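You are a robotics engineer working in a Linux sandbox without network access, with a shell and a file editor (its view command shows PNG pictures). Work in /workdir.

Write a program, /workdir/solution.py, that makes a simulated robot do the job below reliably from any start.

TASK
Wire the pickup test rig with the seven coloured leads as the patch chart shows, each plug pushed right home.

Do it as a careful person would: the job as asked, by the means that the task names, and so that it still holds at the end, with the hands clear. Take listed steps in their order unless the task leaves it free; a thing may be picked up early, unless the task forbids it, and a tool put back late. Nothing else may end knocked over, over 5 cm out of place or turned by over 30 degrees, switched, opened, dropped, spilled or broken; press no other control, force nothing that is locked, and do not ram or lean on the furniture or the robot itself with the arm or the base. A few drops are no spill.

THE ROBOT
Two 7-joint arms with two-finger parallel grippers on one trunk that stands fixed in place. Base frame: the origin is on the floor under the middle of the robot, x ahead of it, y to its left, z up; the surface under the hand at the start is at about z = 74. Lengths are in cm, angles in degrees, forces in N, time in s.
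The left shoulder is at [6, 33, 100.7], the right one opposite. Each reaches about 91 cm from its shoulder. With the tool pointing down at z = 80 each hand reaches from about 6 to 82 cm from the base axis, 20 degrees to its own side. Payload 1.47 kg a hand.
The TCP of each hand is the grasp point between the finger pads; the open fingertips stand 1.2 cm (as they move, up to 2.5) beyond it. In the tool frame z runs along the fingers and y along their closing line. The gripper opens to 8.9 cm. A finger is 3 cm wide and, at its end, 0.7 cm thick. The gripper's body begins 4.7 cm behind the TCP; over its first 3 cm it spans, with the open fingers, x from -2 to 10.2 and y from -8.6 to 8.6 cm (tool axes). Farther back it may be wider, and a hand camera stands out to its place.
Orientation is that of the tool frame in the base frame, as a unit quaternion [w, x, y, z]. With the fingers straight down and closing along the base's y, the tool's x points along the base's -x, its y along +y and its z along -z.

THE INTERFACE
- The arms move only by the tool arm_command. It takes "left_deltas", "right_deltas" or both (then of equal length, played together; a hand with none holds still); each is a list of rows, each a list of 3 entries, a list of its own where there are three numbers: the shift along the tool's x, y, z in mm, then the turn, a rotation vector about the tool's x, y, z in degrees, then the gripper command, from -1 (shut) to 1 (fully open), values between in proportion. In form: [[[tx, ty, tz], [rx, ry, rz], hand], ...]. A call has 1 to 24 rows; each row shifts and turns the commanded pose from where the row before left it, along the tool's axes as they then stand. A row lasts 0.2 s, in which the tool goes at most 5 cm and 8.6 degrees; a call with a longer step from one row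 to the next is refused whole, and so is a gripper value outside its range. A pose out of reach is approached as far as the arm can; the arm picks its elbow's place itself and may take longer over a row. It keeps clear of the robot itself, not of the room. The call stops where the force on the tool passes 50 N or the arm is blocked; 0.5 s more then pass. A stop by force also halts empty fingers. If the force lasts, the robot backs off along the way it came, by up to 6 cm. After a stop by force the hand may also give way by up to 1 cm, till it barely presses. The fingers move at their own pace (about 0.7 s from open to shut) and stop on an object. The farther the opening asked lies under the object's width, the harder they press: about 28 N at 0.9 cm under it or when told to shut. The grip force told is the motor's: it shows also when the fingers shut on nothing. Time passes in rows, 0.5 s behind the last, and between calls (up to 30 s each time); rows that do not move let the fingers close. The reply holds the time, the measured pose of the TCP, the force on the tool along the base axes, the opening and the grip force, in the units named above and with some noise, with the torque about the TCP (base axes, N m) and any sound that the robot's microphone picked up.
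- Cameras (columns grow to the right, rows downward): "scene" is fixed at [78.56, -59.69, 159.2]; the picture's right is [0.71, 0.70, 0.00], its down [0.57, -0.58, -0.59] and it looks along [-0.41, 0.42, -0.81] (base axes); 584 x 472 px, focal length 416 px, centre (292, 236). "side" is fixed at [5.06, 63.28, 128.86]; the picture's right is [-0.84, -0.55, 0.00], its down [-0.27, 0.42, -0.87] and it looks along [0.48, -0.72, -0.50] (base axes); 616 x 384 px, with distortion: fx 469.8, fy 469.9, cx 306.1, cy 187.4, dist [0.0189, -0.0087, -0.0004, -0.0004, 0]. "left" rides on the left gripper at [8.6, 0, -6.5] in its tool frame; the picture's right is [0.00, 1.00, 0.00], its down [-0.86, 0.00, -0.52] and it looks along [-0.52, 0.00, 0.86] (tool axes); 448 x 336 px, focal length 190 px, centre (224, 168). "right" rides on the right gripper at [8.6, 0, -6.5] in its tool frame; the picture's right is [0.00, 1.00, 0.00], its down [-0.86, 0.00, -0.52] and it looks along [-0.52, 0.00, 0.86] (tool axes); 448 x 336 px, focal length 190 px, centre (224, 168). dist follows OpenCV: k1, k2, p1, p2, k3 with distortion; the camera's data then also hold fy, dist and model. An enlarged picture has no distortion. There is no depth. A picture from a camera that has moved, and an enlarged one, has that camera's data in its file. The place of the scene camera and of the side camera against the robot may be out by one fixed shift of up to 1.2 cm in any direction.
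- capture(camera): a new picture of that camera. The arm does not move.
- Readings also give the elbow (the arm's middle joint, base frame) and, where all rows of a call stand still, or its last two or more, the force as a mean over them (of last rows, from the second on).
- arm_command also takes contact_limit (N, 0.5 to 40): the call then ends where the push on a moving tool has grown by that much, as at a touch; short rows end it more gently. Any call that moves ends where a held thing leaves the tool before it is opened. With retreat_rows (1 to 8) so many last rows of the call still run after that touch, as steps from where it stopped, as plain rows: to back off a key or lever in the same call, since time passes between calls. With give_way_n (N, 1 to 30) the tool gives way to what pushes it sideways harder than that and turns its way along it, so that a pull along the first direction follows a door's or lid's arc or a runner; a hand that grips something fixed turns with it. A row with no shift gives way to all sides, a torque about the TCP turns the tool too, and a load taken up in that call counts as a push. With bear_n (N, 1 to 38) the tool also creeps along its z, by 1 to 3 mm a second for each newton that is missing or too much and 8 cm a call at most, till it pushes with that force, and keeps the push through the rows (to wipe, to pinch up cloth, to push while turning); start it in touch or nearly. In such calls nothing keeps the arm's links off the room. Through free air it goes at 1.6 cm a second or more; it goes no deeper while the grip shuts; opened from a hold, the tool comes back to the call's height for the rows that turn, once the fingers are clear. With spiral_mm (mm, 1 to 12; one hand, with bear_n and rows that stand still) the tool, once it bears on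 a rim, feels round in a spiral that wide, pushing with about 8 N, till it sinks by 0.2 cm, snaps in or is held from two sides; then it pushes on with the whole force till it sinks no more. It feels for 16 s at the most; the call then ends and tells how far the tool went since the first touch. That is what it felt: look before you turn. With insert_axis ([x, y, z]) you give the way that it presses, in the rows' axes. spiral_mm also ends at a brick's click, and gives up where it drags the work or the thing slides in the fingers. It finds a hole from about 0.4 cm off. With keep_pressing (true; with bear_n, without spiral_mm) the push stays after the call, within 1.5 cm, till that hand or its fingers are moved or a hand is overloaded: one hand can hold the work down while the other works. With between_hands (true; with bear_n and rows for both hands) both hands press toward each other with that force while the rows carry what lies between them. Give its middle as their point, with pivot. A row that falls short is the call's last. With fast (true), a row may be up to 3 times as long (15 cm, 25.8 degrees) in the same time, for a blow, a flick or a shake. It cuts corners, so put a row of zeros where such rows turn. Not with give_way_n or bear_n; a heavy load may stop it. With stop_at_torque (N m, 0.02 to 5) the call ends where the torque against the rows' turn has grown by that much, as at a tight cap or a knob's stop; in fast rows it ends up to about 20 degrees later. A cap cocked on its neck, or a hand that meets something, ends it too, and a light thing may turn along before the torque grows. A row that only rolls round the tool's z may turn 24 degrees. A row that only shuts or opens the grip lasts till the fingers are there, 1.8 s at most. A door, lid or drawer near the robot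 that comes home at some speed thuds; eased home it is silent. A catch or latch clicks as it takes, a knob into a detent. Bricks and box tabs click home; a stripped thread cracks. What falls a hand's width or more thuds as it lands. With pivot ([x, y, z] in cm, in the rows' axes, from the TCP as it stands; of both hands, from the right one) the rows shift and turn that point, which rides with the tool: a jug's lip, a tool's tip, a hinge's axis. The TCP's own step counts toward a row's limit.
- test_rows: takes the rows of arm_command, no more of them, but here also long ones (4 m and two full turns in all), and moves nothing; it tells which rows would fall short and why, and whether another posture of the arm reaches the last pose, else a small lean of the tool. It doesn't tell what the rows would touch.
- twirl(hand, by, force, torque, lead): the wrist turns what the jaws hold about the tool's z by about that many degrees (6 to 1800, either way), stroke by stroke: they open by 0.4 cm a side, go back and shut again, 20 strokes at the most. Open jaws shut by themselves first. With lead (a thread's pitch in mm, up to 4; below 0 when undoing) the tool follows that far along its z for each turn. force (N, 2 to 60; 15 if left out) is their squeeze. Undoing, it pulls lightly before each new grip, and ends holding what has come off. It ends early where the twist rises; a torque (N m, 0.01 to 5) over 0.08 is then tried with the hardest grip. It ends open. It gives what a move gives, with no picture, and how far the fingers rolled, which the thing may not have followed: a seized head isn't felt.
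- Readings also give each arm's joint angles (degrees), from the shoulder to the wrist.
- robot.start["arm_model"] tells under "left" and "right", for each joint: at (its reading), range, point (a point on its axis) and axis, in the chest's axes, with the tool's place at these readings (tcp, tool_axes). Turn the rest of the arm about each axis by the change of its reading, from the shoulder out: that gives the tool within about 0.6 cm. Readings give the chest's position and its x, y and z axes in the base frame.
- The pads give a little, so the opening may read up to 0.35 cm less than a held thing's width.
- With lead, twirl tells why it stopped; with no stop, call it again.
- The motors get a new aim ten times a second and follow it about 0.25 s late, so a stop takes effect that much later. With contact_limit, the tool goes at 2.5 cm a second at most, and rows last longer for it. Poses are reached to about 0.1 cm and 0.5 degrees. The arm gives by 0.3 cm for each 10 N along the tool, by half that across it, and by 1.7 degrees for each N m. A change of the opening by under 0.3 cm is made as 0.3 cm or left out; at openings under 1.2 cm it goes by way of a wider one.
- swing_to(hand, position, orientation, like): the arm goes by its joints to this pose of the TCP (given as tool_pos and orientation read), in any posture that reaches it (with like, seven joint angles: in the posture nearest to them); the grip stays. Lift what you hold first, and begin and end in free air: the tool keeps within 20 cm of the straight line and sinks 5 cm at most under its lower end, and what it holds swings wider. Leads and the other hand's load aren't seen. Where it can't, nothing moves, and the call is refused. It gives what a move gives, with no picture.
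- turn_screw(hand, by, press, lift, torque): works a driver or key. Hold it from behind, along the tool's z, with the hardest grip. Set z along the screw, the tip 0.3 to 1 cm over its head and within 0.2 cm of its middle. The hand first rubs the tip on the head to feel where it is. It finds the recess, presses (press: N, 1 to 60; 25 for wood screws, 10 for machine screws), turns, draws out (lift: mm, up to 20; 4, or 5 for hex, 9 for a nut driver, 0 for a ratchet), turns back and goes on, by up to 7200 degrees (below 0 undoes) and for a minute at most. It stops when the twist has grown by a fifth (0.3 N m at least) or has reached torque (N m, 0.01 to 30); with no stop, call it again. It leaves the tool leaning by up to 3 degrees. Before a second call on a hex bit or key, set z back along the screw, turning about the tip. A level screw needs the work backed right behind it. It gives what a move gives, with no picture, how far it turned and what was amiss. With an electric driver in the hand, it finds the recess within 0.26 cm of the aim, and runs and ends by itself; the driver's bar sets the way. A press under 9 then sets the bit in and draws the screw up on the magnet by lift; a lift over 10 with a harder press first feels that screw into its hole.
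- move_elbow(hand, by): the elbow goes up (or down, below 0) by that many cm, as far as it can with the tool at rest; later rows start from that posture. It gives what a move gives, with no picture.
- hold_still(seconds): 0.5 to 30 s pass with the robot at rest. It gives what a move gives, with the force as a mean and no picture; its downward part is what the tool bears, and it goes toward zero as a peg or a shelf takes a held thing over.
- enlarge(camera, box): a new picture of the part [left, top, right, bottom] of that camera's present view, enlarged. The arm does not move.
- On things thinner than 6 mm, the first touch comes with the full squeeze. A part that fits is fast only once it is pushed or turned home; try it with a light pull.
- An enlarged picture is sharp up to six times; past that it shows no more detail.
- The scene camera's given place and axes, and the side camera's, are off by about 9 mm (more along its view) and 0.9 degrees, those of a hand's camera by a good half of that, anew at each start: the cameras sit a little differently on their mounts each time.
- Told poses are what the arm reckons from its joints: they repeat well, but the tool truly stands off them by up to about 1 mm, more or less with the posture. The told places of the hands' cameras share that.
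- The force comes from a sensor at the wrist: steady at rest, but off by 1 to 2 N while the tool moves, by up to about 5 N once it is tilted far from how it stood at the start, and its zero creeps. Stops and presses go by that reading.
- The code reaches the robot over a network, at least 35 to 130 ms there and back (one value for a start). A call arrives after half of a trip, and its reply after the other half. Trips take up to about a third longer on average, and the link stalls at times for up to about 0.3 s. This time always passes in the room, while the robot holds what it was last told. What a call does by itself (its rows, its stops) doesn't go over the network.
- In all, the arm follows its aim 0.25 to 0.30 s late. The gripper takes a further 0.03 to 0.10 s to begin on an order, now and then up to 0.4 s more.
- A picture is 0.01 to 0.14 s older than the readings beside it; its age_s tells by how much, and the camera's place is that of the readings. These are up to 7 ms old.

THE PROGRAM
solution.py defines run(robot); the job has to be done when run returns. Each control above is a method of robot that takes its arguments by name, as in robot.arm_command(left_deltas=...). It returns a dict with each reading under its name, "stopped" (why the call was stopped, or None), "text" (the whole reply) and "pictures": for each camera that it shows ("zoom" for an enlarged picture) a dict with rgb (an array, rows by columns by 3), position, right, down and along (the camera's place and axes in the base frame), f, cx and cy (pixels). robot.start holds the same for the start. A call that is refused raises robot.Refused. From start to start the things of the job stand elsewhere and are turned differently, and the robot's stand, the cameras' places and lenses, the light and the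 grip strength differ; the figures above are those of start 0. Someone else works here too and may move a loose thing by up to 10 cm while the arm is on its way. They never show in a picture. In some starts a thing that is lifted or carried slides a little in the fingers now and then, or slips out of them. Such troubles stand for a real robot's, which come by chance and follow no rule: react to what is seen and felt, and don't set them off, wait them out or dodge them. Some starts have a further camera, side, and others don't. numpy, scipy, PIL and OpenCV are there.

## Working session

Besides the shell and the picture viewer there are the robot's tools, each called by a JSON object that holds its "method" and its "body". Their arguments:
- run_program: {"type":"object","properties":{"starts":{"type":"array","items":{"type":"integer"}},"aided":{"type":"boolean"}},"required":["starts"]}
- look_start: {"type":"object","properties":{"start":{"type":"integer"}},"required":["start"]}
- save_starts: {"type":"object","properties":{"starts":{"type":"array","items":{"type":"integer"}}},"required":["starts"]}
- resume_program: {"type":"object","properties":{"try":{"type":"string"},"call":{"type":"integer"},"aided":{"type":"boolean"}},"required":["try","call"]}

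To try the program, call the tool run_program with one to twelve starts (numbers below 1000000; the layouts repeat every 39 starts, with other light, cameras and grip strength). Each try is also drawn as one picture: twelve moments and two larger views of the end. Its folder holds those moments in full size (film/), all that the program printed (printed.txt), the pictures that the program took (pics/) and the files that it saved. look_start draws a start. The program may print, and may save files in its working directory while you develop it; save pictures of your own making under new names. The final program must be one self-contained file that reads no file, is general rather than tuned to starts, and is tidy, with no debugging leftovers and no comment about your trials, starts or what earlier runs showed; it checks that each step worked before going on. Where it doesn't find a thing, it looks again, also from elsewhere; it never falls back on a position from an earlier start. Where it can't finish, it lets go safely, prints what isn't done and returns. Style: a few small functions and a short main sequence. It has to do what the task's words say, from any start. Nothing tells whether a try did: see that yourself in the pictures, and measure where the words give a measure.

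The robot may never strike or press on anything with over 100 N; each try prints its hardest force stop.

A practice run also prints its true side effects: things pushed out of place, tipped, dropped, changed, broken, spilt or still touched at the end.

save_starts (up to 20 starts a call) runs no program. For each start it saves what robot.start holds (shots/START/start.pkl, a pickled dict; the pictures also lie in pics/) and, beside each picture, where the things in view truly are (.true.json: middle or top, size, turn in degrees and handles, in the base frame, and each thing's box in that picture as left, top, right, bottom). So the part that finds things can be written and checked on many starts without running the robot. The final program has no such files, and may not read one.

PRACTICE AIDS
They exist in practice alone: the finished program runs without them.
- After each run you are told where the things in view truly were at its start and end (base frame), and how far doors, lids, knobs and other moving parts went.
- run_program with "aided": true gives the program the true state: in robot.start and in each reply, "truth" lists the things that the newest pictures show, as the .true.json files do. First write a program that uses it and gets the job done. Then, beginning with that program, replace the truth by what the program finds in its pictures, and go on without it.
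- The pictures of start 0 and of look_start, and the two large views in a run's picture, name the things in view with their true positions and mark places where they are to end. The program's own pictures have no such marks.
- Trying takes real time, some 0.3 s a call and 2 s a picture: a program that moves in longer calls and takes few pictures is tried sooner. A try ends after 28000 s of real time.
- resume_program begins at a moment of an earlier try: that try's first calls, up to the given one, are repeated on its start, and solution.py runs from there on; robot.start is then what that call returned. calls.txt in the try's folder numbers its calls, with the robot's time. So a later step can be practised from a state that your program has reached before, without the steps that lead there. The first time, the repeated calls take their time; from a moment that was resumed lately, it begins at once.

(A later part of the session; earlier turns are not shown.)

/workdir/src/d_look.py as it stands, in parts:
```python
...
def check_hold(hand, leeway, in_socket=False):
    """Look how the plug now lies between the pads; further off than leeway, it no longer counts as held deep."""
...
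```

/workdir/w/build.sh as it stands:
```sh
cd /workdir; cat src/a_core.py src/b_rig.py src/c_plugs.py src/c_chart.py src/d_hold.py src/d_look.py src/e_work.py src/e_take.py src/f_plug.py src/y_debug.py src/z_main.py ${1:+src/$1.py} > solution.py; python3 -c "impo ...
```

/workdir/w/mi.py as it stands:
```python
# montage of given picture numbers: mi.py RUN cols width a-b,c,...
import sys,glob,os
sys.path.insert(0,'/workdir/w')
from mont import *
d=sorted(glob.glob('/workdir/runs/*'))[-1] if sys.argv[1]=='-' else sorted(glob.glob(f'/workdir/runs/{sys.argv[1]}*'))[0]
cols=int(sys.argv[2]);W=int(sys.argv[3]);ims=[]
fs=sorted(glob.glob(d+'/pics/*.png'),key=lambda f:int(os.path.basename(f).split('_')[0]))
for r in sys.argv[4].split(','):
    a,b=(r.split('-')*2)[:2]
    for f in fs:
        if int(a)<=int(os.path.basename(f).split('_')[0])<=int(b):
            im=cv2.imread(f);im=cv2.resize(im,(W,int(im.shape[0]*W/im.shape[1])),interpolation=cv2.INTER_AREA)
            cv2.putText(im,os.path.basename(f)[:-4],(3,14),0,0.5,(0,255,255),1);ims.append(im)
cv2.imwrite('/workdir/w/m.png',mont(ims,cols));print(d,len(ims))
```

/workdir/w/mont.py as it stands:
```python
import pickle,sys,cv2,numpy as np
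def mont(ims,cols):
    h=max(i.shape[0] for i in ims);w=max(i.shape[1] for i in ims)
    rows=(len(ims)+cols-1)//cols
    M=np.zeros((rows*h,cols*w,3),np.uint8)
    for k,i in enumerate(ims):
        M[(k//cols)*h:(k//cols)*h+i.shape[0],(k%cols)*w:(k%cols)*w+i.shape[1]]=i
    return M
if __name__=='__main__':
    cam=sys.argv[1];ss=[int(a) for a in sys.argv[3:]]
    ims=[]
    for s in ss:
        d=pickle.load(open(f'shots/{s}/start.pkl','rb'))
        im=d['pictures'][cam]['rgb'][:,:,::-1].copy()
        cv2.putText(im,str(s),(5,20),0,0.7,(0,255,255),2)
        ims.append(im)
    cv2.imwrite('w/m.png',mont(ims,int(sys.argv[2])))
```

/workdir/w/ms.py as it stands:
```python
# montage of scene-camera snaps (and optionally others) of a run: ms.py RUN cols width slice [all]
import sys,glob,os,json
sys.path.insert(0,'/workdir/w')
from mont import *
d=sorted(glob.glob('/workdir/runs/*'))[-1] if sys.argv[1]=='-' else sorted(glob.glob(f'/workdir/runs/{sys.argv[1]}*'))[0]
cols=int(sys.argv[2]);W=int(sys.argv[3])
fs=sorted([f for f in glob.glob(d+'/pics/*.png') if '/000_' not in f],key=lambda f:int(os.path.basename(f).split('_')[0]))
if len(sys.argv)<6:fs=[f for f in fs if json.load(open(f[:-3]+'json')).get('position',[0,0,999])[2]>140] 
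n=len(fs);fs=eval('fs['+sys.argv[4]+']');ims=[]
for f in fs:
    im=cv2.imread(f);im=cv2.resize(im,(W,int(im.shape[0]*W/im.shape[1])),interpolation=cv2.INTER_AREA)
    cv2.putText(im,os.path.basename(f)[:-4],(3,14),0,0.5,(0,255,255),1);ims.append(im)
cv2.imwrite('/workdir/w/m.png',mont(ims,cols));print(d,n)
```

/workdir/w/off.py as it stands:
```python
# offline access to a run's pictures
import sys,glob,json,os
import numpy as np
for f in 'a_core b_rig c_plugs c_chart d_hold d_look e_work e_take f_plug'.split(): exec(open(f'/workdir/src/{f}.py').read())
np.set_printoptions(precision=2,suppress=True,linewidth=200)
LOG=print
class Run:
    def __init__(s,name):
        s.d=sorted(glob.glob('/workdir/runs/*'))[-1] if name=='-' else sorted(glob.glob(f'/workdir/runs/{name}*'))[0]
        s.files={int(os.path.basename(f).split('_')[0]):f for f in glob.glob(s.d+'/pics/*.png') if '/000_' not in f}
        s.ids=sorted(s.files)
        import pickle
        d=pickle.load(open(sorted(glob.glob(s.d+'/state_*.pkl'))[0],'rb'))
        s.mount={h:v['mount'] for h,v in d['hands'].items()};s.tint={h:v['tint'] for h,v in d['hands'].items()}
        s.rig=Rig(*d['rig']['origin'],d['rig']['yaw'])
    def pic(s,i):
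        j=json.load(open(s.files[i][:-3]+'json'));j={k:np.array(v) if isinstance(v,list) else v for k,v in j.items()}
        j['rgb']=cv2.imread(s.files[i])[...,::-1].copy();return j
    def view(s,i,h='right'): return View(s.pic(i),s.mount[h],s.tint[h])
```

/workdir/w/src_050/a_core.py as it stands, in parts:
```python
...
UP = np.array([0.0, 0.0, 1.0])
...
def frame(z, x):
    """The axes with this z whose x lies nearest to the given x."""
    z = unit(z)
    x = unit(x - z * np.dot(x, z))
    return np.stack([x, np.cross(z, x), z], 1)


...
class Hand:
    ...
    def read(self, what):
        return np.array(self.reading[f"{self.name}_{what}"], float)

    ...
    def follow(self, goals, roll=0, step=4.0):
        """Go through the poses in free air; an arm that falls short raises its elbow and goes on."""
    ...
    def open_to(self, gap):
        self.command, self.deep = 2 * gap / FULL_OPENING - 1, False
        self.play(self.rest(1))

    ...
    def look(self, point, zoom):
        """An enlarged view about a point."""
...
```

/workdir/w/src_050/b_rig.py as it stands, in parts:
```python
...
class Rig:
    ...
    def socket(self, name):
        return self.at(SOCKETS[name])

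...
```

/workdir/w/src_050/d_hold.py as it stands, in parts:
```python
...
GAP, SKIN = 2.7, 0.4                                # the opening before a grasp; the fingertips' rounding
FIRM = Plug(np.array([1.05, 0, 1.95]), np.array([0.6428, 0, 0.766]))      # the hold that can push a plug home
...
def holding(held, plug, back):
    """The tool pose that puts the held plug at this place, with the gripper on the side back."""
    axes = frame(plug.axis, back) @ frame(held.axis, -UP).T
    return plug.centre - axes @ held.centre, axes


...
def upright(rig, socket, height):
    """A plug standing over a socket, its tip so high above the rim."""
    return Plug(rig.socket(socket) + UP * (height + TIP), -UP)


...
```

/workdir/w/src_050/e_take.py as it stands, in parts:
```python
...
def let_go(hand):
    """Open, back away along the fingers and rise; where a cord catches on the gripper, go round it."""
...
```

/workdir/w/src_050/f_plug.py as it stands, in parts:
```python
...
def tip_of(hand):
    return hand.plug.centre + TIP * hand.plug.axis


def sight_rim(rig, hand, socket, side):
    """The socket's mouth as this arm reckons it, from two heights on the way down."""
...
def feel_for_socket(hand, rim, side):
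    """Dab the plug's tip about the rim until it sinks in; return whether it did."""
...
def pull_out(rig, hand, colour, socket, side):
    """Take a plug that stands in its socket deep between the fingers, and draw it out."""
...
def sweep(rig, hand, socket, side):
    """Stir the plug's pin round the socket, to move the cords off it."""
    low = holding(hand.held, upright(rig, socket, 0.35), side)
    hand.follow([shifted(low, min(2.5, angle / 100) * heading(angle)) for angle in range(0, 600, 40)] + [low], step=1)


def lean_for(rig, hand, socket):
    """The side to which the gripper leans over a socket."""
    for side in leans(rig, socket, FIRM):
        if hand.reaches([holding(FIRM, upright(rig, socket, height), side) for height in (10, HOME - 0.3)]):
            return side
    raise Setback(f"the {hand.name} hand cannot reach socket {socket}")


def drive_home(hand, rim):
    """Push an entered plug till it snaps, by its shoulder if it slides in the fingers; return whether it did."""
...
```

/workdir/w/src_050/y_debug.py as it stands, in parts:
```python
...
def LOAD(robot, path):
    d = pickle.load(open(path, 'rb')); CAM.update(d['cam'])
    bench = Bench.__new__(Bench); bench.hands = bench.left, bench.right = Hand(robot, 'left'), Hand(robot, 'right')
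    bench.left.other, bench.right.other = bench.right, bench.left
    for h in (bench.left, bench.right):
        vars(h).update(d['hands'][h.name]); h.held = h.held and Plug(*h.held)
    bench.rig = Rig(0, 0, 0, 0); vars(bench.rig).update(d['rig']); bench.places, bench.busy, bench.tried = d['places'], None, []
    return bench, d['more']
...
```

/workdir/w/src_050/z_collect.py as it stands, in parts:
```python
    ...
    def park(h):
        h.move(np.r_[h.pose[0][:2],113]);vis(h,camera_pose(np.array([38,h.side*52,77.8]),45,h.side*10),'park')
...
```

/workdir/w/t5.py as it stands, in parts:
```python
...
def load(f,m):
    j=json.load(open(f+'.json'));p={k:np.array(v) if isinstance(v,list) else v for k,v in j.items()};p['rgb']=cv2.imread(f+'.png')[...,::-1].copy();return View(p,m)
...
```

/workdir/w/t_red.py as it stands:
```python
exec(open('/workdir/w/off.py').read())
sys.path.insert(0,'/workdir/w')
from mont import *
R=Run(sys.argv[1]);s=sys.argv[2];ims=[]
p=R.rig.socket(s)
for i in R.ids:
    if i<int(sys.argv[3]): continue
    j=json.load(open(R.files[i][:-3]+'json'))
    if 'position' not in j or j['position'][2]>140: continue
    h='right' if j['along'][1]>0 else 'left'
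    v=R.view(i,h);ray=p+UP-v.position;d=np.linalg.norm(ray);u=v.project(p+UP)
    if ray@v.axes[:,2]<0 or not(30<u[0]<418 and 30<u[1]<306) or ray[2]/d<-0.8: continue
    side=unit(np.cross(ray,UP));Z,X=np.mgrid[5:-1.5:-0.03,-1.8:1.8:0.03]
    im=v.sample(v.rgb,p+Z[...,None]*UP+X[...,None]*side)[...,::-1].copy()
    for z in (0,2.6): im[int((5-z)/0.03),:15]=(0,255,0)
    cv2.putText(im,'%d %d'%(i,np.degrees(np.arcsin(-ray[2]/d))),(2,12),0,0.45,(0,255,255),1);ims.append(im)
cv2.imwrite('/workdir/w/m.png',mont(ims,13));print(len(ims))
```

View /workdir/runs/050_start66/film.png

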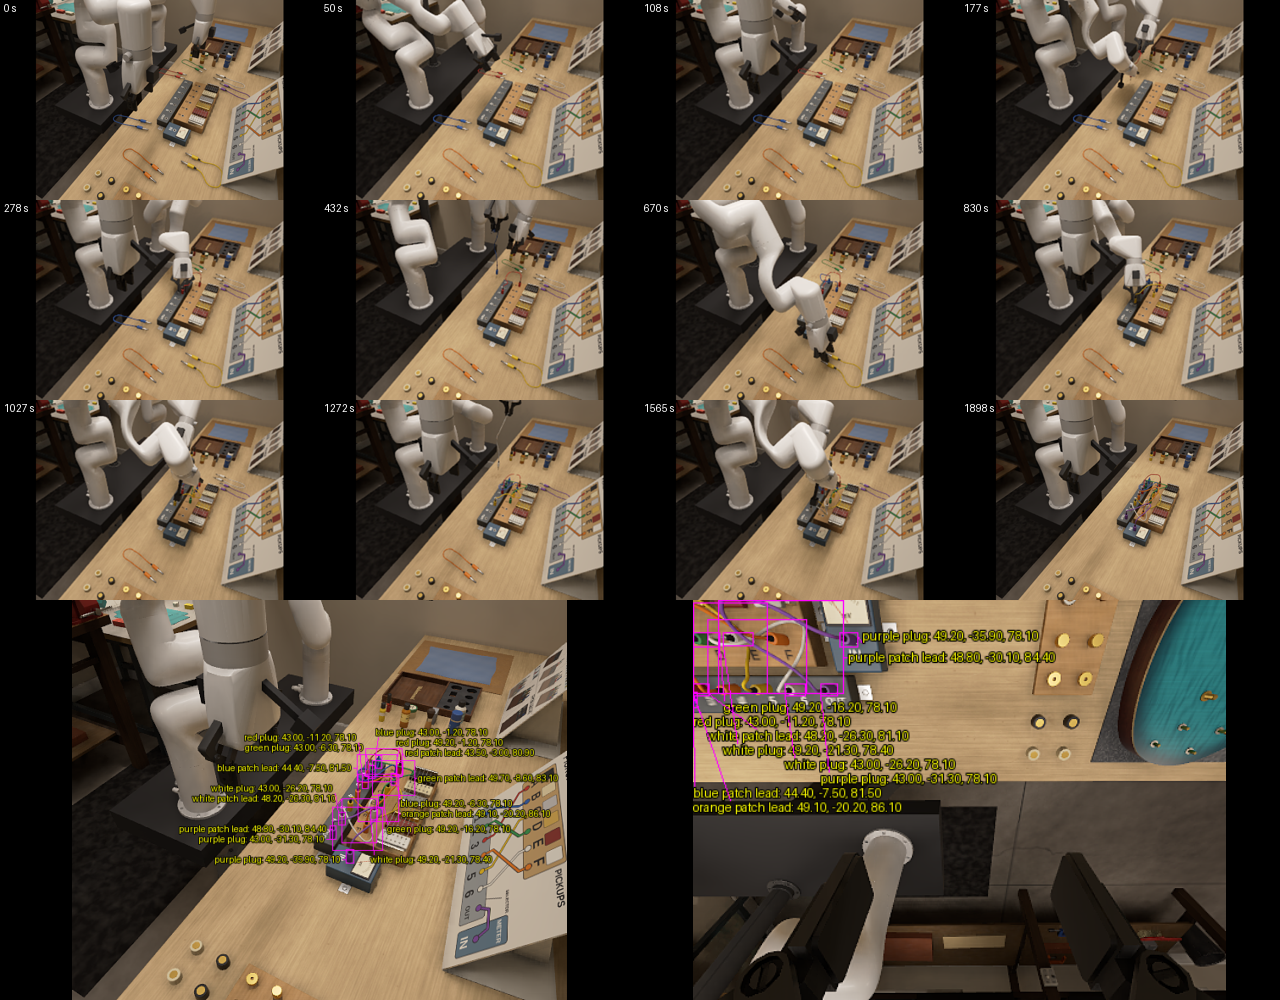

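```bash
cd /workdir && python3 - <<'E'
import glob,json,os
fs=sorted(glob.glob('runs/050_start66/pics/*.json'))
print(len(fs)); print(open(fs[150]).read()[:600])
E
awk '$2>1330 && $2<1400' runs/050_start66/calls.txt | awk '{printf "%s:%s:%s ", $1,$2,$4}'
```

```text
234
{"position": [37.42, -11.83, 86.45], "right": [0.8649, 0.5019, 0.0073], "down": [0.1576, -0.2854, 0.9453], "along": [0.4765, -0.8165, -0.326], "f": 760.2, "cx": 229.2, "cy": 428.0, "age_s": 0.051}
823:1332.3:arm_command 824:1332.4:enlarge 825:1332.9:test_rows 826:1334.2:arm_command 827:1336.5:arm_command 828:1338.7:arm_command 829:1339.9:arm_command 830:1340.0:enlarge 831:1341.4:arm_command 832:1341.5:enlarge 833:1343.9:arm_command 834:1346.9:arm_command 835:1347.0:test_rows 836:1348.7:arm_command 837:1348.8:enlarge 838:1350.2:arm_command 839:1350.3:enlarge 840:1351.7:arm_command 841:1351.8:enlarge 842:1353.7:arm_command 843:1353.8:enlarge 844:1355.6:arm_command 845:1358.7:arm_command 846:1361.3:arm_command 847:1364.0:arm_command 848:1366.6:arm_command 849:1369.3:arm_command 850:1371.5:arm_command 851:1372.6:arm_command 852:1378.0:arm_command 853:1380.7:arm_command 854:1386.1:arm_command 855:1387.8:arm_command 856:1390.5:swing_to 857:1390.6:test_rows 858:1393.0:arm_command 859:1393.2:enlarge 860:1394.6:arm_command 861:1394.7:enlarge 862:1396.1:arm_command 863:1396.2:enlarge 864:1398.2:arm_command 865:1398.3:enlarge 
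```

```bash
cd /workdir && python3 w/t_red.py 050_start66 E 140
```

```text
32
```

View /workdir/w/m.png

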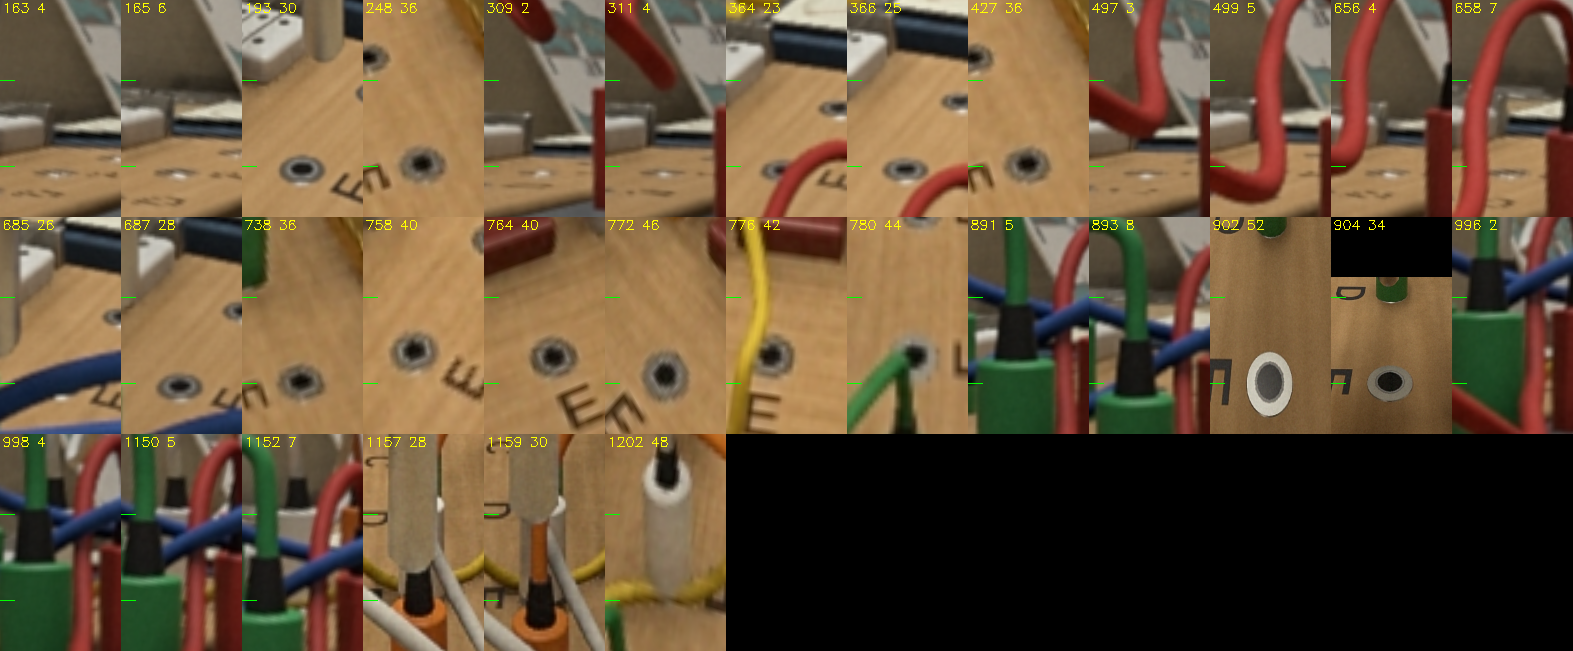

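```bash
cd /workdir && python3 w/mi.py 050_start66 4 420 891-940,1195-1210
```

```text
/workdir/runs/050_start66 14
```

View /workdir/w/m.png

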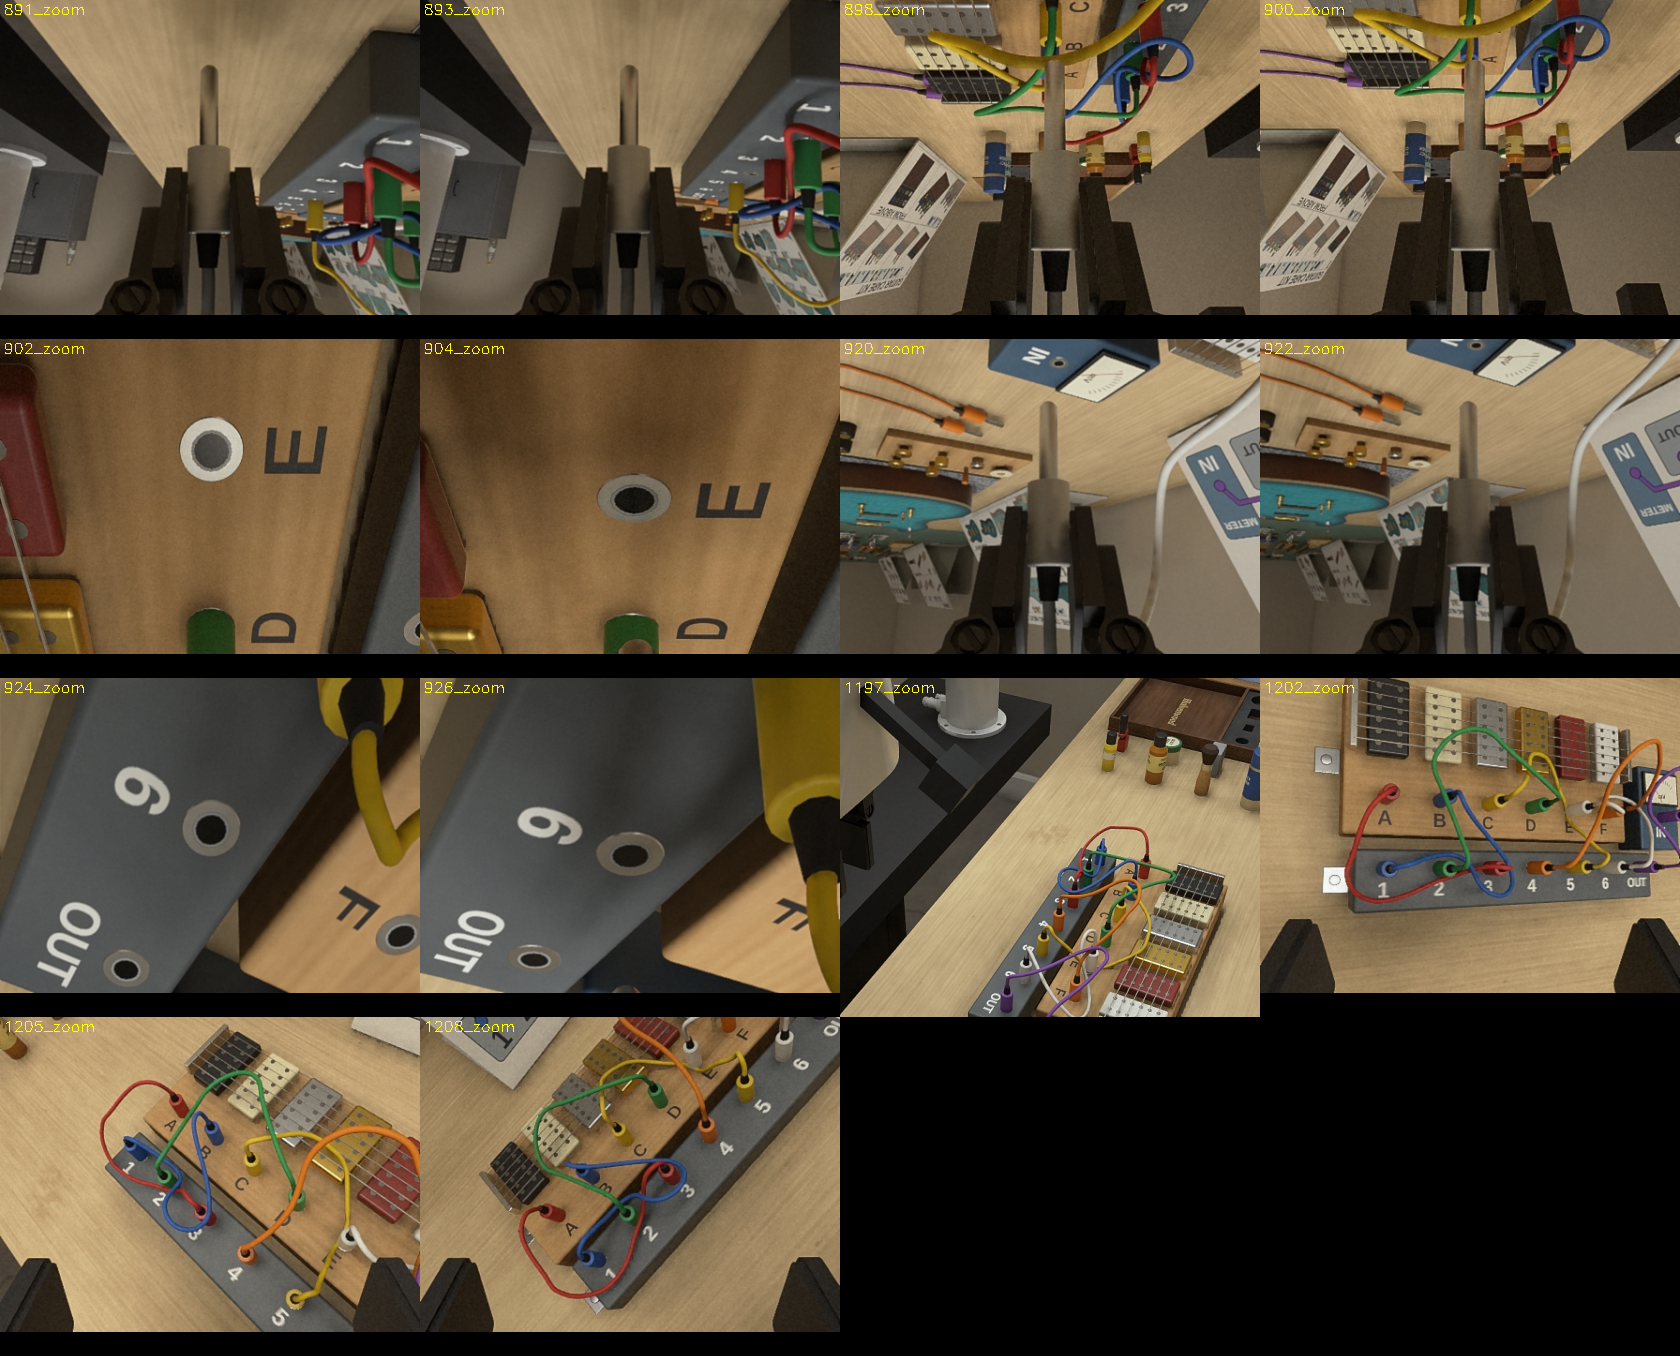

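```bash
cd /workdir && cat > w/st_push.py <<'E'
import re,glob,sys,numpy as np
rows=[]
for d in sorted(sum([glob.glob(f'/workdir/runs/{r}_*') for r in sys.argv[1:]],[])):
    dab=None;ps=[]
    for l in open(d+'/log.txt'):
        l=l.strip()
        if l.startswith('probes') and 'none' not in l:
            a=eval(l[l.index('['):]);dab=a[-1][2];ps=[];rim=[x[2] for x in a[:-1]]
        elif l.startswith('push'):
            m=re.match(r'push (\d+) (\S+) \[(.*?)\] (\S+)\s*(.*)',l);ps.append((int(m[1]),float(m[2]),float(m[3].split()[2]),'snap' in m[5]))
        elif l.startswith('tip '):
            t=l.split();z=float(l[l.index('[')+1:l.index(']')].split()[2])
            rows.append((d[-12:],t[1][0],t[2],dab,z,ps,rim))
z=np.array([r[4] for r in rows]);tr=np.array([r[4]-r[3] for r in rows]);dab=np.array([r[3] for r in rows])
print(len(rows));P=[0,2,10,25,50,75,90,98,100]
print('final',np.percentile(z,P).round(2));print('dab',np.percentile(dab,P).round(2));print('travel',np.percentile(tr,P).round(2))
from collections import Counter
print(Counter(tuple(p[0] for p in r[5]) for r in rows))
for r in rows:
    if r[4]>-2.9 or r[4]-r[3]>-1.83 or len(r[5])>2: print(r[0],r[1],r[2],r[3],r[4],round(r[4]-r[3],2),' '.join(f"{p[0]}:{p[1]}/{p[2]}{'*'*p[3]}" for p in r[5]))
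E
python3 w/st_push.py 050
```

```text
84
final [-3.17 -3.16 -3.12 -3.09 -3.06 -3.01 -2.97 -2.88 -2.83]
dab [-1.25 -1.2  -1.16 -1.14 -1.1  -1.05 -0.96 -0.7  -0.64]
travel [-2.46 -2.42 -2.05 -1.98 -1.95 -1.92 -1.88 -1.84 -1.76]
Counter({(15, 19): 65, (15, 19, 23): 17, (15, 19, 23, 27): 2})
/050_start65 r B -1.06 -3.08 -2.02 15:-0.76/13.9 19:-0.21/18.4 23:-1.06/23.0*
/050_start66 l 3 -1.06 -3.05 -1.99 15:-0.79/13.7 19:-0.2/18.6 23:-1.01/22.4*
/050_start66 l 1 -1.13 -3.12 -1.99 15:-0.75/13.5 19:-0.26/19.3 23:-0.99/21.4*
/050_start66 r D -1.14 -3.06 -1.92 15:-0.76/13.6 19:-0.83/11.2 23:-0.34/22.3*
/050_start66 l 2 -1.12 -3.03 -1.91 15:-0.75/13.6 19:-0.7/14.4 23:-0.17/22.8 27:-0.31/27.7*
/050_start66 r E -1.15 -2.91 -1.76 15:-0.88/11.6 19:-0.74/19.2 23:-0.14/20.8 27:-0.12/27.4*
/050_start66 l OUT -1.07 -3.12 -2.05 15:-0.83/13.8 19:-0.1/18.5 23:-1.13/22.6*
/050_start67 l 3 -1.07 -3.02 -1.95 15:-0.74/12.9 19:-0.77/8.9 23:-0.45/21.3*
/050_start67 l 1 -0.88 -2.99 -2.11 15:-0.46/12.6 19:-0.98/9.5 23:-0.67/20.6*
/050_start67 l 2 -1.01 -2.98 -1.97 15:-0.86/15.9 19:-0.12/18.8 23:-1.0/23.2*
/050_start67 r E -0.71 -3.16 -2.45 15:-1.26/12.6 19:-0.97/11.6 23:-0.23/22.1*
/050_start67 r F -0.98 -2.88 -1.9 15:-0.89/15.4 19:-1.01/19.2*
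/050_start67 l 4 -0.98 -2.97 -1.99 15:-0.76/13.6 19:-0.85/11.5 23:-0.39/23.5*
/050_start67 l OUT -0.98 -2.83 -1.85 15:-0.76/14.5 19:-1.09/15.8*
/050_start89 r D -1.05 -3.01 -1.96 15:-0.78/13.5 19:-0.88/10.6 23:-0.31/23.7*
/050_start89 l 6 -1.09 -3.05 -1.96 15:-0.67/14.7 19:-0.98/10.5 23:-0.32/22.9*
/050_start89 r IN -1.1 -3.01 -1.91 15:-0.79/12.7 19:-0.96/11.8 23:-0.17/22.2*
/050_start99 l 1 -0.69 -3.06 -2.37 15:-1.16/13.5 19:-0.62/9.2 23:-0.59/23.7*
/050_start99 r D -1.13 -3.1 -1.97 15:-0.81/14.6 19:-0.18/18.0 23:-0.99/21.8*
/050_start99 l 2 -1.1 -2.96 -1.86 15:-0.76/11.1 19:-0.12/18.5 23:-1.0/23.0*
/050_start99 l 6 -0.95 -2.87 -1.92 15:-0.86/14.2 19:-1.07/9.9*
/050_start99 l OUT -1.04 -3.01 -1.97 15:-0.84/13.9 19:-0.8/12.6 23:-0.35/23.8*
```

```bash
cd /workdir && cat src/z_r2.py; cat w/off.py; cat > src/z_r3.py <<'E'


def run(robot):
    bench, _ = LOAD(robot, '/workdir/runs/050_start66/state_1078.7.pkl')
    rig, hand = bench.rig, bench.right
    for h in bench.hands:
        h.command, h.held, h.deep = -1, FIRM, True
    rim = rig.socket('E')
    LOG(hand.reading['text'])
    hand.look(rim, 5)
    hand.open_to(GAP)
    hand.look(rim, 5)
    side = lean_for(rig, hand, 'E')
    pull_out(rig, hand, 'white', 'E', side)
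    hand.look(rim + 2 * UP, 2.5)
    hand.follow([holding(hand.held, upright(rig, 'E', 9), side)], step=2)
    check_hold(hand, 0.8)
    rim = sight_rim(rig, hand, 'E', side)
    hand.look(rim + 5 * UP, 2.5)
    sweep(rig, hand, 'E', side)
    hand.look(rim + 2 * UP, 2.5)
    feel_for_socket(hand, rim, side)
    hand.look(rim + 1 * UP, 2.5)
    drive_home(hand, rim)
    LOG('   tip', (tip_of(hand) - rim) @ frame(UP, side))
    hand.look(rim, 5)
    hand.open_to(GAP)
    hand.look(rim, 5)
    let_go(hand)
    hand.park()
E
sh w/build.sh z_r3
```

```text
def shots(bench, hand):
    hand.other.look(hand.pose[0] - 2 * hand.pose[1][:, 2], 2.2)
    hand.robot.capture(camera=hand.name)

def run(robot):
    robot = Watch(robot)
    bench, _ = LOAD(robot, '/workdir/runs/046_start60/state_282.6.pkl')
    for h in bench.hands:
        h.command, h.deep, h.held = -1, True, FIRM
    hand = bench.right
    shots(bench, hand)
    hand.open_to(GAP)
    start = hand.pose
    for k in range(3):
        LOG(hand.feel(standoff(start, 10), 5, step=0.3), hand.pose[0] - start[0], hand.read('force'), hand.read('moment'), hand.other.read('force'), hand.reading['stopped'])
        shots(bench, hand)
# offline access to a run's pictures
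import sys,glob,json,os
import numpy as np
for f in 'a_core b_rig c_plugs c_chart d_hold d_look e_work e_take f_plug'.split(): exec(open(f'/workdir/src/{f}.py').read())
np.set_printoptions(precision=2,suppress=True,linewidth=200)
LOG=print
class Run:
    def __init__(s,name):
        s.d=sorted(glob.glob('/workdir/runs/*'))[-1] if name=='-' else sorted(glob.glob(f'/workdir/runs/{name}*'))[0]
        s.files={int(os.path.basename(f).split('_')[0]):f for f in glob.glob(s.d+'/pics/*.png') if '/000_' not in f}
        s.ids=sorted(s.files)
        import pickle
        d=pickle.load(open(sorted(glob.glob(s.d+'/state_*.pkl'))[0],'rb'))
        s.mount={h:v['mount'] for h,v in d['hands'].items()};s.tint={h:v['tint'] for h,v in d['hands'].items()}
        s.rig=Rig(*d['rig']['origin'],d['rig']['yaw'])
    def pic(s,i):
        j=json.load(open(s.files[i][:-3]+'json'));j={k:np.array(v) if isinstance(v,list) else v for k,v in j.items()}
        j['rgb']=cv2.imread(s.files[i])[...,::-1].copy();return j
    def view(s,i,h='right'): return View(s.pic(i),s.mount[h],s.tint[h])
```

{"method": "resume_program", "body": {"try": "050_start66", "call": 850}}

```text
start 66: the program ran to its end; ended at 1440 s after 44 calls; force stops 0; side effects: tr white lead b is still touched; picture: runs/051_start66/film.png
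truly, at the start (base frame, cm): green patch lead middle [34.4, 24.2, 74.3]; green plug middle [44.2, 22.6, 74.7], turned -112.0 degrees; green plug middle [42.6, 18.7, 74.7], turned -112.0 degrees; red patch lead middle [25.1, 7.8, 74.2]; red plug middle [34.8, 10.0, 74.7], turned -89.0 degrees; red plug middle [34.9, 5.8, 74.7], turned -89.0 degrees; white patch lead middle [66.4, 15.6, 74.3]; white plug middle [57.0, 19.0, 74.7], turned 82.0 degrees; white plug middle [56.4, 14.9, 74.7], turned 82.0 degrees; purple patch lead middle [70.3, 6.7, 74.3]; purple plug middle [61.3, 10.7, 74.7], turned 78.0 degrees; purple plug middle [60.4, 6.6, 74.7], turned 78.0 degrees; blue patch lead middle [24.6, -38.5, 74.2]; blue plug middle [34.0, -35.1, 74.7], turned -82.0 degrees; blue plug middle [34.5, -39.2, 74.7], turned -82.0 degrees; orange patch lead middle [39.9, -53.6, 74.3]
truly, at the end (base frame, cm): green patch lead middle [49.7, -8.6, 83.1]; green plug middle [49.2, -16.2, 78.1], turned 171.0 degrees; green plug middle [43.0, -6.3, 78.1], turned 37.0 degrees; red patch lead middle [43.5, -3.0, 80.9]; red plug middle [49.2, -1.2, 78.1], turned 171.0 degrees; red plug middle [43.0, -11.2, 78.1], turned 37.0 degrees; white patch lead middle [43.1, -19.2, 91.8]; white plug middle [49.2, -21.2, 78.1], turned -172.0 degrees; white plug middle [36.9, -14.5, 94.1], turned -10.0 degrees; purple patch lead middle [70.3, 6.7, 74.3]; purple plug middle [61.3, 10.7, 74.7], turned 78.0 degrees; purple plug middle [60.4, 6.6, 74.7], turned 78.0 degrees; blue patch lead middle [44.4, -7.5, 81.5]; blue plug middle [43.0, -1.2, 78.1], turned 13.0 degrees; blue plug middle [49.2, -6.3, 78.1], turned -166.0 degrees; orange patch lead middle [39.9, -53.6, 74.3]
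```

```bash
cd /workdir && cat runs/051_start66/log.txt; python3 w/ms.py 051_start66 4 448 ":" all
```

```text
t: 1371.5
left_tool_pos: [36.89, -13.96, 97.26]
left_orientation: [0.244, 0.666, 0.662, -0.243]
left_force: [1.2, 0.0, 0.4]
left_mean force: [1.2, -0.3, 0.43]
left_moment: [0.04, 0.14, -0.14]
left_finger_gap: 1.36
left_finger_force: 27.4
left_joint angles: [33.6, 1.7, 18.6, 125.7, 52.5, 29.5, 100.1]
left_elbow: [10.0, 28.4, 129.8]
right_tool_pos: [49.09, -21.63, 81.37]
right_orientation: [-0.246, 0.666, -0.663, -0.237]
right_force: [3.6, 0.5, -0.5]
right_mean force: [3.16, 1.09, 4.28]
right_moment: [-0.04, -0.05, -0.01]
right_finger_gap: 1.36
right_finger_force: 27.8
right_joint angles: [-31.3, 15.7, 31.8, 133.7, 48.9, 44.1, 49.8]
right_elbow: [17.92, -36.99, 127.7]
right joints allow a turn about the tool's z of: [130.0, -300.0]
chest position: [0.0, 0.02, 100.71]
chest axes: [[1.0, 0.0, -0.0001], [0.0, 1.0, 0.0], [0.0001, 0.0, 1.0]]
   pull [ 3.4  0.7 -8.8] 1.4 None
   pull [ 3.5  0.6 -9.6] 1.4 None
   pull [ 0.5 -0.2 -2.7] 1.4 None
   pull [0.3 0.1 0. ] 1.36 pop
   marks [ 1.28 -1.43  4.12] [0.53 0.75 0.76 0.3 ]
   hold right [-0.18  0.1   0.03  0.25]
   ring 2 [-0.09 -0.03 -0.  ] 0.06 [ 0.04  0.01 -0.  ]
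   probes 1 [[-0.11,0.07,-1.09]]
   push 15 -0.95 [-1.   0.6 15.1] 1.36 
   push 19 -1.01 [-1.1  1.2 18.4] 1.4 snap
   tip [-0.08  0.09 -3.04]
   caught right [-1.3  3.3 -0.7] [-0.2   0.12 -6.55] stopped in row 24 (right hand)
/workdir/runs/051_start66 12
```

View /workdir/w/m.png

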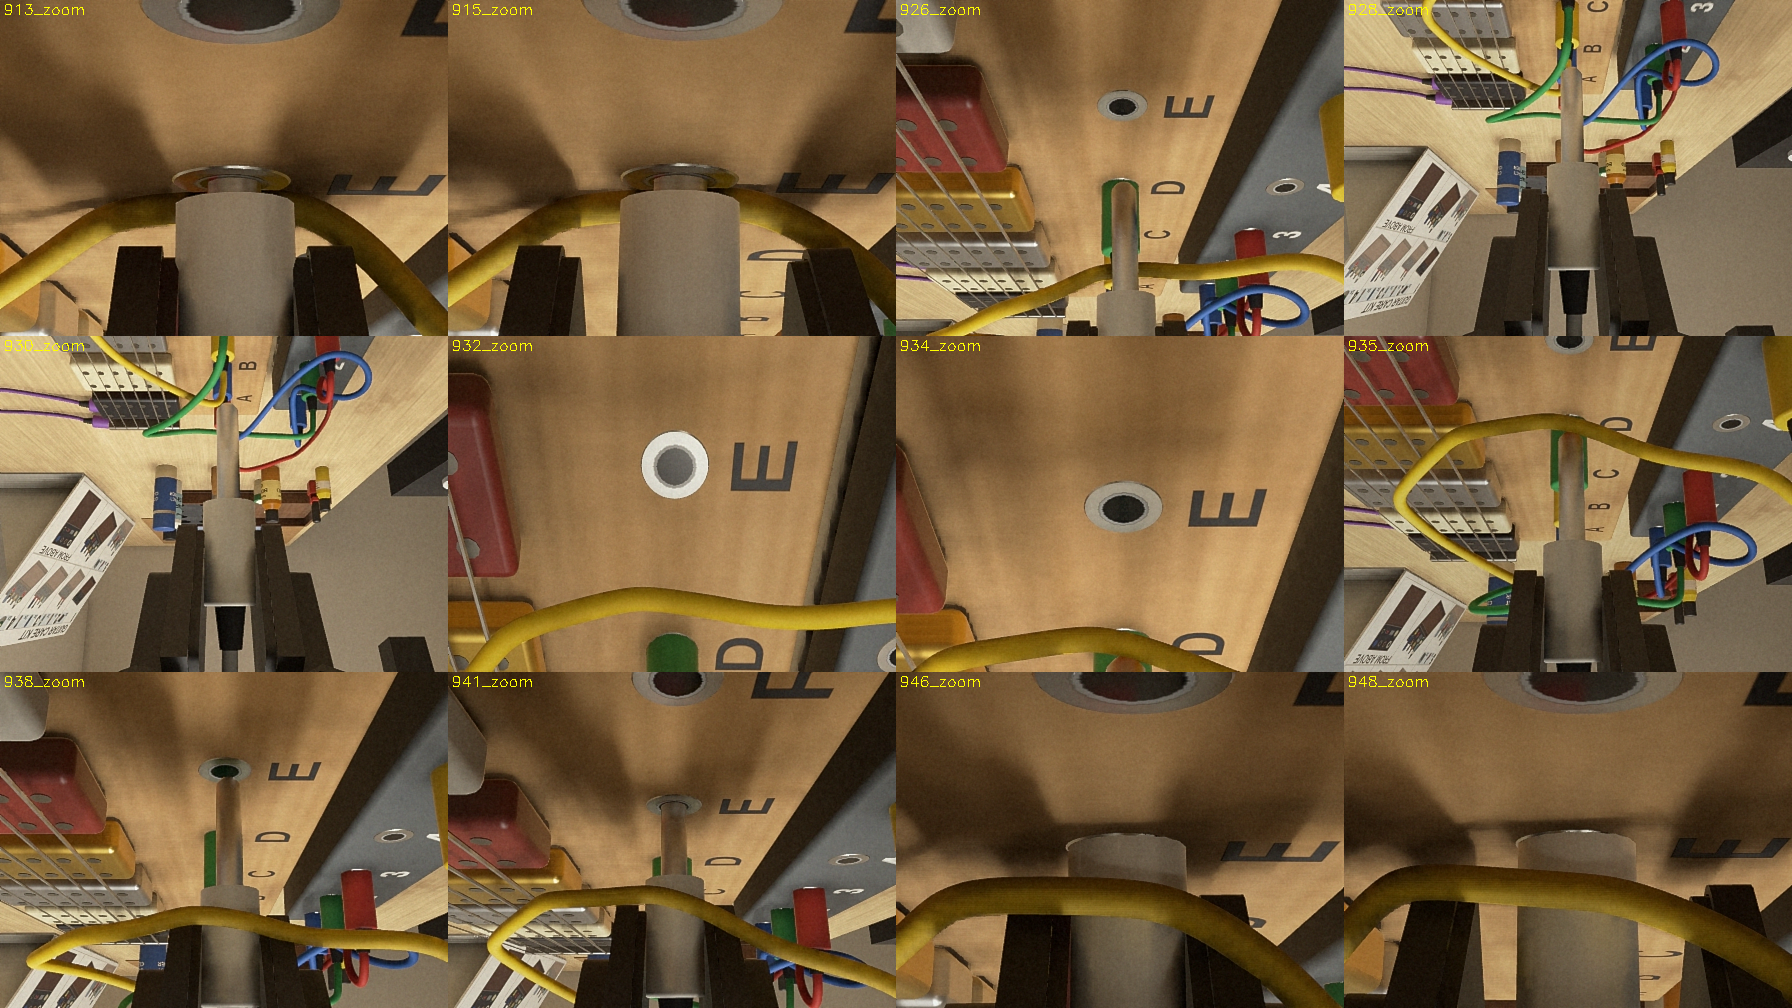

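```bash
cd /workdir && awk '/== green/,/== white/' runs/046_start64/log.txt | grep -v "found\|refit\|TRUTH" | sed 's/array//g; s/  */ /g' | cut -c1-190 | head -70; ls runs/046_start64/pics | wc -l; ls runs/046_start64/*.pkl
```

```text
== green 2 D 05:57:21
SAVED 748.4
 pick left -0.1 [ 0.12 21.19 -3.14] [ 0.93 0.36 -0. ] [0.94 0. 0.34] [ 0.32 0.12 -0.94]
 hangs right [-0.52 -0.97 -0.91] [-0.03 0.09 -1. ] 90
 hangs left [-0.17 -0.67 0.12] [ 0.08 -0.2 -0.98] 90
 ring 2 [-0.05 -0.12 -0. ] -0.69 [-0.42 -0.42 0. ]
 probes none [[-0.17,-0.05,0.6],[-0.04,-0.14,0.6],[-0.12,-0.0,0.6],[0.04,0.02,0.58],[-0.49,-0.14,0.59],[0.22,-0.17,0.58],[-0.41,0.2,0.58],[-0.25,-0.36,0.57],[0.43,0.03,0.44],[0.36,0.15,0.53]
 retry 
 probes none [[-0.16,0.02,0.58],[0.02,-0.08,0.52],[-0.1,-0.24,0.56],[-0.49,-0.05,0.51],[-0.28,-0.15,0.51],[0.21,-0.04,0.42],[0.38,-0.27,0.52],[0.04,0.04,-0.02],[0.25,0.31,0.52],[0.4,0.03,0.5
 retry 
 ring 2 [-0.07 0.07 0. ] 0.06 [ 0.03 -0.09 0. ]
 probes none [[-0.11,-0.05,-0.24],[-0.3,-0.18,-0.23],[-0.24,0.08,-0.22],[0.17,-0.09,-0.22],[-0.09,-0.27,-0.22],[-0.65,-0.08,-0.33],[-0.41,0.13,-0.22],[-0.64,-0.23,-0.33],[-0.35,-0.1,-0.23],[
 retry 
 probes none [[-0.07,-0.01,-0.15],[-0.3,-0.07,-0.16],[-0.16,-0.23,-0.16],[0.23,-0.12,-0.18],[0.05,-0.19,-0.17],[-0.74,-0.12,-0.38],[-0.47,0.02,-0.16],[-0.7,-0.22,-0.34],[-0.62,-0.25,-0.28],[
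 retry 
SETBACK the green plug does not go into socket D [([-15., -30., 19., 149., 53., 70., 67.]), ([ -4., 31., 46., 118., 35., 19., 92.])] [(1.35), (1.35)]
 best only 0.45
 best only 0.6
 best only 0.67
 hangs right [2.43 1.15 2.16] [-0.44 0.43 -0.79] 90
 ring 2 [0.02 0.01 0. ] -0.1 [-0.06 -0.04 -0. ]
SETBACK the green plug does not go into socket D [([-12., -29., 16., 149., 53., 69., 67.]), ([-15., 32., 56., 120., 22., 19., 103.])] [(1.35), (0.33)]
 hangs right [2.68 2.03 0.48] [-0.32 0.31 -0.9 ] 90
 ring 2 [0.02 0.01 0. ] -0.01 [-0. -0.06 -0. ]
 probes 1 [[-0.17,-0.12,-1.12]]
 push 15 -0.98 [-3.8 -1.3 14.4] 1.41 
 push 19 -0.72 [-2.1 -0.3 17.1] 1.41 
 push 23 -0.04 [-2.6 -0.9 22.8] 1.41 
 push 27 -0.11 [-1.5 0.5 26.1] 1.41 
 stuck -2.9238221624618035
 retry 
 probes 3 [[-0.09,-0.05,-0.23],[-0.32,-0.1,-0.13],[0.06,-0.15,-1.15]]
 push 15 -0.96 [-2.4 -0.9 14.7] 1.35 
 push 19 -0.7 [-3.2 -0.7 19. ] 1.35 
 push 23 -0.08 [-1.4 0.4 22.8] 1.35 
 push 27 -0.03 [-1. -0.1 26.9] 1.35 
 stuck -2.84326285065886
 retry 
 ring 2 [-0.04 -0.05 0. ] 0.18 [ 0.11 0.01 -0. ]
 probes 1 [[-0.06,-0.07,-1.29]]
 push 15 -1.0 [-2.4 0.2 14.3] 1.41 
 push 19 -0.76 [-2.6 -0.6 19.3] 1.41 
 push 23 -0.09 [-1.8 -0.5 22.3] 1.41 
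 push 27 -0.01 [-0.5 0.8 25.7] 1.41 
 stuck -3.1126975673951875
 retry 
 probes 1 [[-0.07,-0.05,-1.22]]
 push 15 -1.06 [-2.2 -0.9 14.7] 1.41 
 push 19 -0.77 [-1.8 -0.7 18. ] 1.41 
 push 23 -0.04 [-2.3 -0.6 22.3] 1.41 
 push 27 -0.03 [-2.3 -1. 26.4] 1.41 
 stuck -3.074748595505767
 retry 
SETBACK the green plug does not go into socket D [([-11., -29., 15., 149., 52., 68., 68.]), ([-99., -33., 128., 114., 87., 53., 66.])] [(1.35), (1.41)]
 pick right -0.2 [ -8.16 -17.51 -3.14] [1. 0.03 0. ] [1. 0. 0.] [-0. 0. -1.]
 hangs left [2.17 0.02 1.76] [ 0.55 0.25 -0.8 ] 90
 hangs right [3.97 3.42 0.54] [-0.25 0.05 -0.97] 90
 ring 1 [ 0.07 -0.05 -0. ] -0.0 [0. 0. 0.]
 probes 2 [[-0.05,-0.08,-0.34],[0.03,-0.09,-1.07]]
 push 15 -0.99 [-2.8 -0.8 14.2] 1.41 
 push 19 -0.73 [-2.1 1. 18.2] 1.41 
 push 23 -0.15 [-1.1 0.8 21.3] 1.41 
 push 27 -0.27 [-2.2 -1. 26.3] 1.41 
 stuck -2.848393610910165
 retry 
 probes 1 [[-0.09,-0.06,-1.13]]
 push 15 -0.91 [-2.1 -1.3 14.3] 1.41 
 push 19 -0.73 [-1.4 0.2 17.9] 1.41 
 push 23 -0.05 [-1.6 0. 23.1] 1.41 
 push 27 -0.05 [-1.5 0. 27.6] 1.41 
628
runs/046_start64/state_1984.9.pkl
runs/046_start64/state_2319.0.pkl
runs/046_start64/state_2523.4.pkl
runs/046_start64/state_2744.3.pkl
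runs/046_start64/state_284.6.pkl
runs/046_start64/state_538.4.pkl
runs/046_start64/state_70.4.pkl
runs/046_start64/state_748.4.pkl
```

```bash
cd /workdir && awk '/== green/,/== white/' runs/046_start64/log.txt | grep -v "found\|refit\|TRUTH" | sed 's/array//g; s/  */ /g' | cut -c1-150 | tail -n +71 | head -30; grep -n "enlarge" runs/046_start64/calls.txt | awk '$2>900 && $2<2000 {printf "%s:%s ", $1,$2}' | cut -c1-900; echo; python3 - <<'E'
exec(open('/workdir/w/off.py').read())
R=Run('046_start64');p=R.rig.socket('D');out=[]
for i in R.ids:
    j=json.load(open(R.files[i][:-3]+'json'))
    if i>480 and 'position' in j and (j['position'][2]>140 or (abs(j['f']-475)<25 and np.linalg.norm(np.array(j['position'])-p)<20)): out.append(i)
print(out)
E
```

```text
 stuck -2.8262844542552727
 retry 
 ring 2 [-0.06 -0.03 0. ] 0.15 [ 0.1 -0.03 0. ]
 probes 1 [[-0.05,-0.09,-1.25]]
 push 15 -0.99 [-2.6 -1.5 14.1] 1.41 
 push 19 -0.74 [-3.1 -1.7 18.9] 1.41 
 push 23 -0.1 [-1.1 -0.4 22.5] 1.41 
 push 27 -0.02 [-1.5 -0.2 27.4] 1.41 
 stuck -3.0990405563622403
 retry 
 probes 2 [[-0.06,-0.1,-0.44],[0.05,-0.08,-1.24]]
 push 15 -0.98 [-3.1 -0.3 14.2] 1.41 
 push 19 -0.76 [-2.9 -0.9 18.9] 1.41 
 push 23 -0.11 [-0.9 0.5 22.8] 1.41 
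 push 27 -0.03 [-1.1 0.1 27.5] 1.41 
 stuck -3.070131150705606
 retry 
SETBACK the green plug does not go into socket D [([-10., -29., 14., 149., 52., 68., 68.]), ([ -9., 32., 51., 120., 30., 16., 94.])] [(1.35), (1.41)]
 hangs right [3.82 3.44 0.95] [-0.14 0.32 -0.94] 110
 ring 1 [-0.08 -0.03 -0. ] -0.0 [0. 0. 0.]
 probes 1 [[-0.09,-0.09,-1.12]]
 push 15 -0.9 [-2.5 -0.1 14.1] 1.35 
 push 19 -0.79 [-3.3 -0.9 18.6] 1.35 
 push 23 -0.06 [-1.5 0.5 22.6] 1.35 
 push 27 -0.07 [-2.3 -0.7 26.4] 1.35 
 stuck -2.8518179122340968
 retry 
 probes 2 [[-0.11,-0.12,-0.06],[0.13,-0.09,-1.05]]
 push 15 -0.91 [-2. -1.3 14.8] 1.35 
 push 19 -0.74 [-2.3 -1.4 18.9] 1.35 
569:569:924.6 570:570:924.7 572:572:926.2 606:606:977.4 607:607:977.5 610:610:981.0 612:612:982.9 613:613:983.0 640:640:1036.5 641:641:1036.6 643:643:1038.5 671:671:1093.0 672:672:1093.1 674:674:1094.9 688:688:1118.4 691:691:1121.2 694:694:1125.2 704:704:1140.6 706:706:1142.5 707:707:1142.6 721:721:1166.0 727:727:1178.0 731:731:1188.2 741:741:1202.9 743:743:1204.8 744:744:1204.9 752:752:1222.8 753:753:1222.9 754:754:1223.0 757:757:1227.4 771:771:1259.6 772:772:1259.8 773:773:1259.9 776:776:1265.0 778:778:1266.9 779:779:1267.1 789:789:1292.2 790:790:1292.3 791:791:1292.4 793:793:1295.7 803:803:1320.4 804:804:1320.5 805:805:1320.6 808:808:1325.1 828:828:1379.7 831:831:1382.7 834:834:1385.1 842:842:1403.5 858:858:1434.4 861:861:1437.0 864:864:1441.0 880:880:1468.4 883:883:1471.0 886:886:1474.6 896:896:1488.6 898:898:1490.6 899:899:1490.7 909:909:1512.5 910:910:1512.7 911:911:1512.8 913:913:

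[495, 579, 622, 623, 625, 660, 661, 667, 695, 696, 698, 727, 728, 730, 764, 802, 810, 811, 812, 815, 830, 831, 832, 838, 848, 849, 850, 852, 863, 864, 865, 868, 961, 971, 972, 973, 975, 986, 987, 988, 995, 1005, 1006, 1007, 1009, 1022, 1023, 1024, 1026, 1059, 1067, 1068, 1069, 1072, 1085, 1086, 1087, 1093, 1103, 1104, 1105, 1107, 1117, 1118, 1119, 1122, 1157, 1165, 1166, 1167, 1169, 1179, 1180, 1181, 1189, 1199, 1200, 1201, 1204, 1214, 1215, 1216, 1219, 1237, 1262, 1299, 1391, 1408, 1422, 1525, 1542, 1640, 1653, 1742, 1778, 1813, 1837]
```

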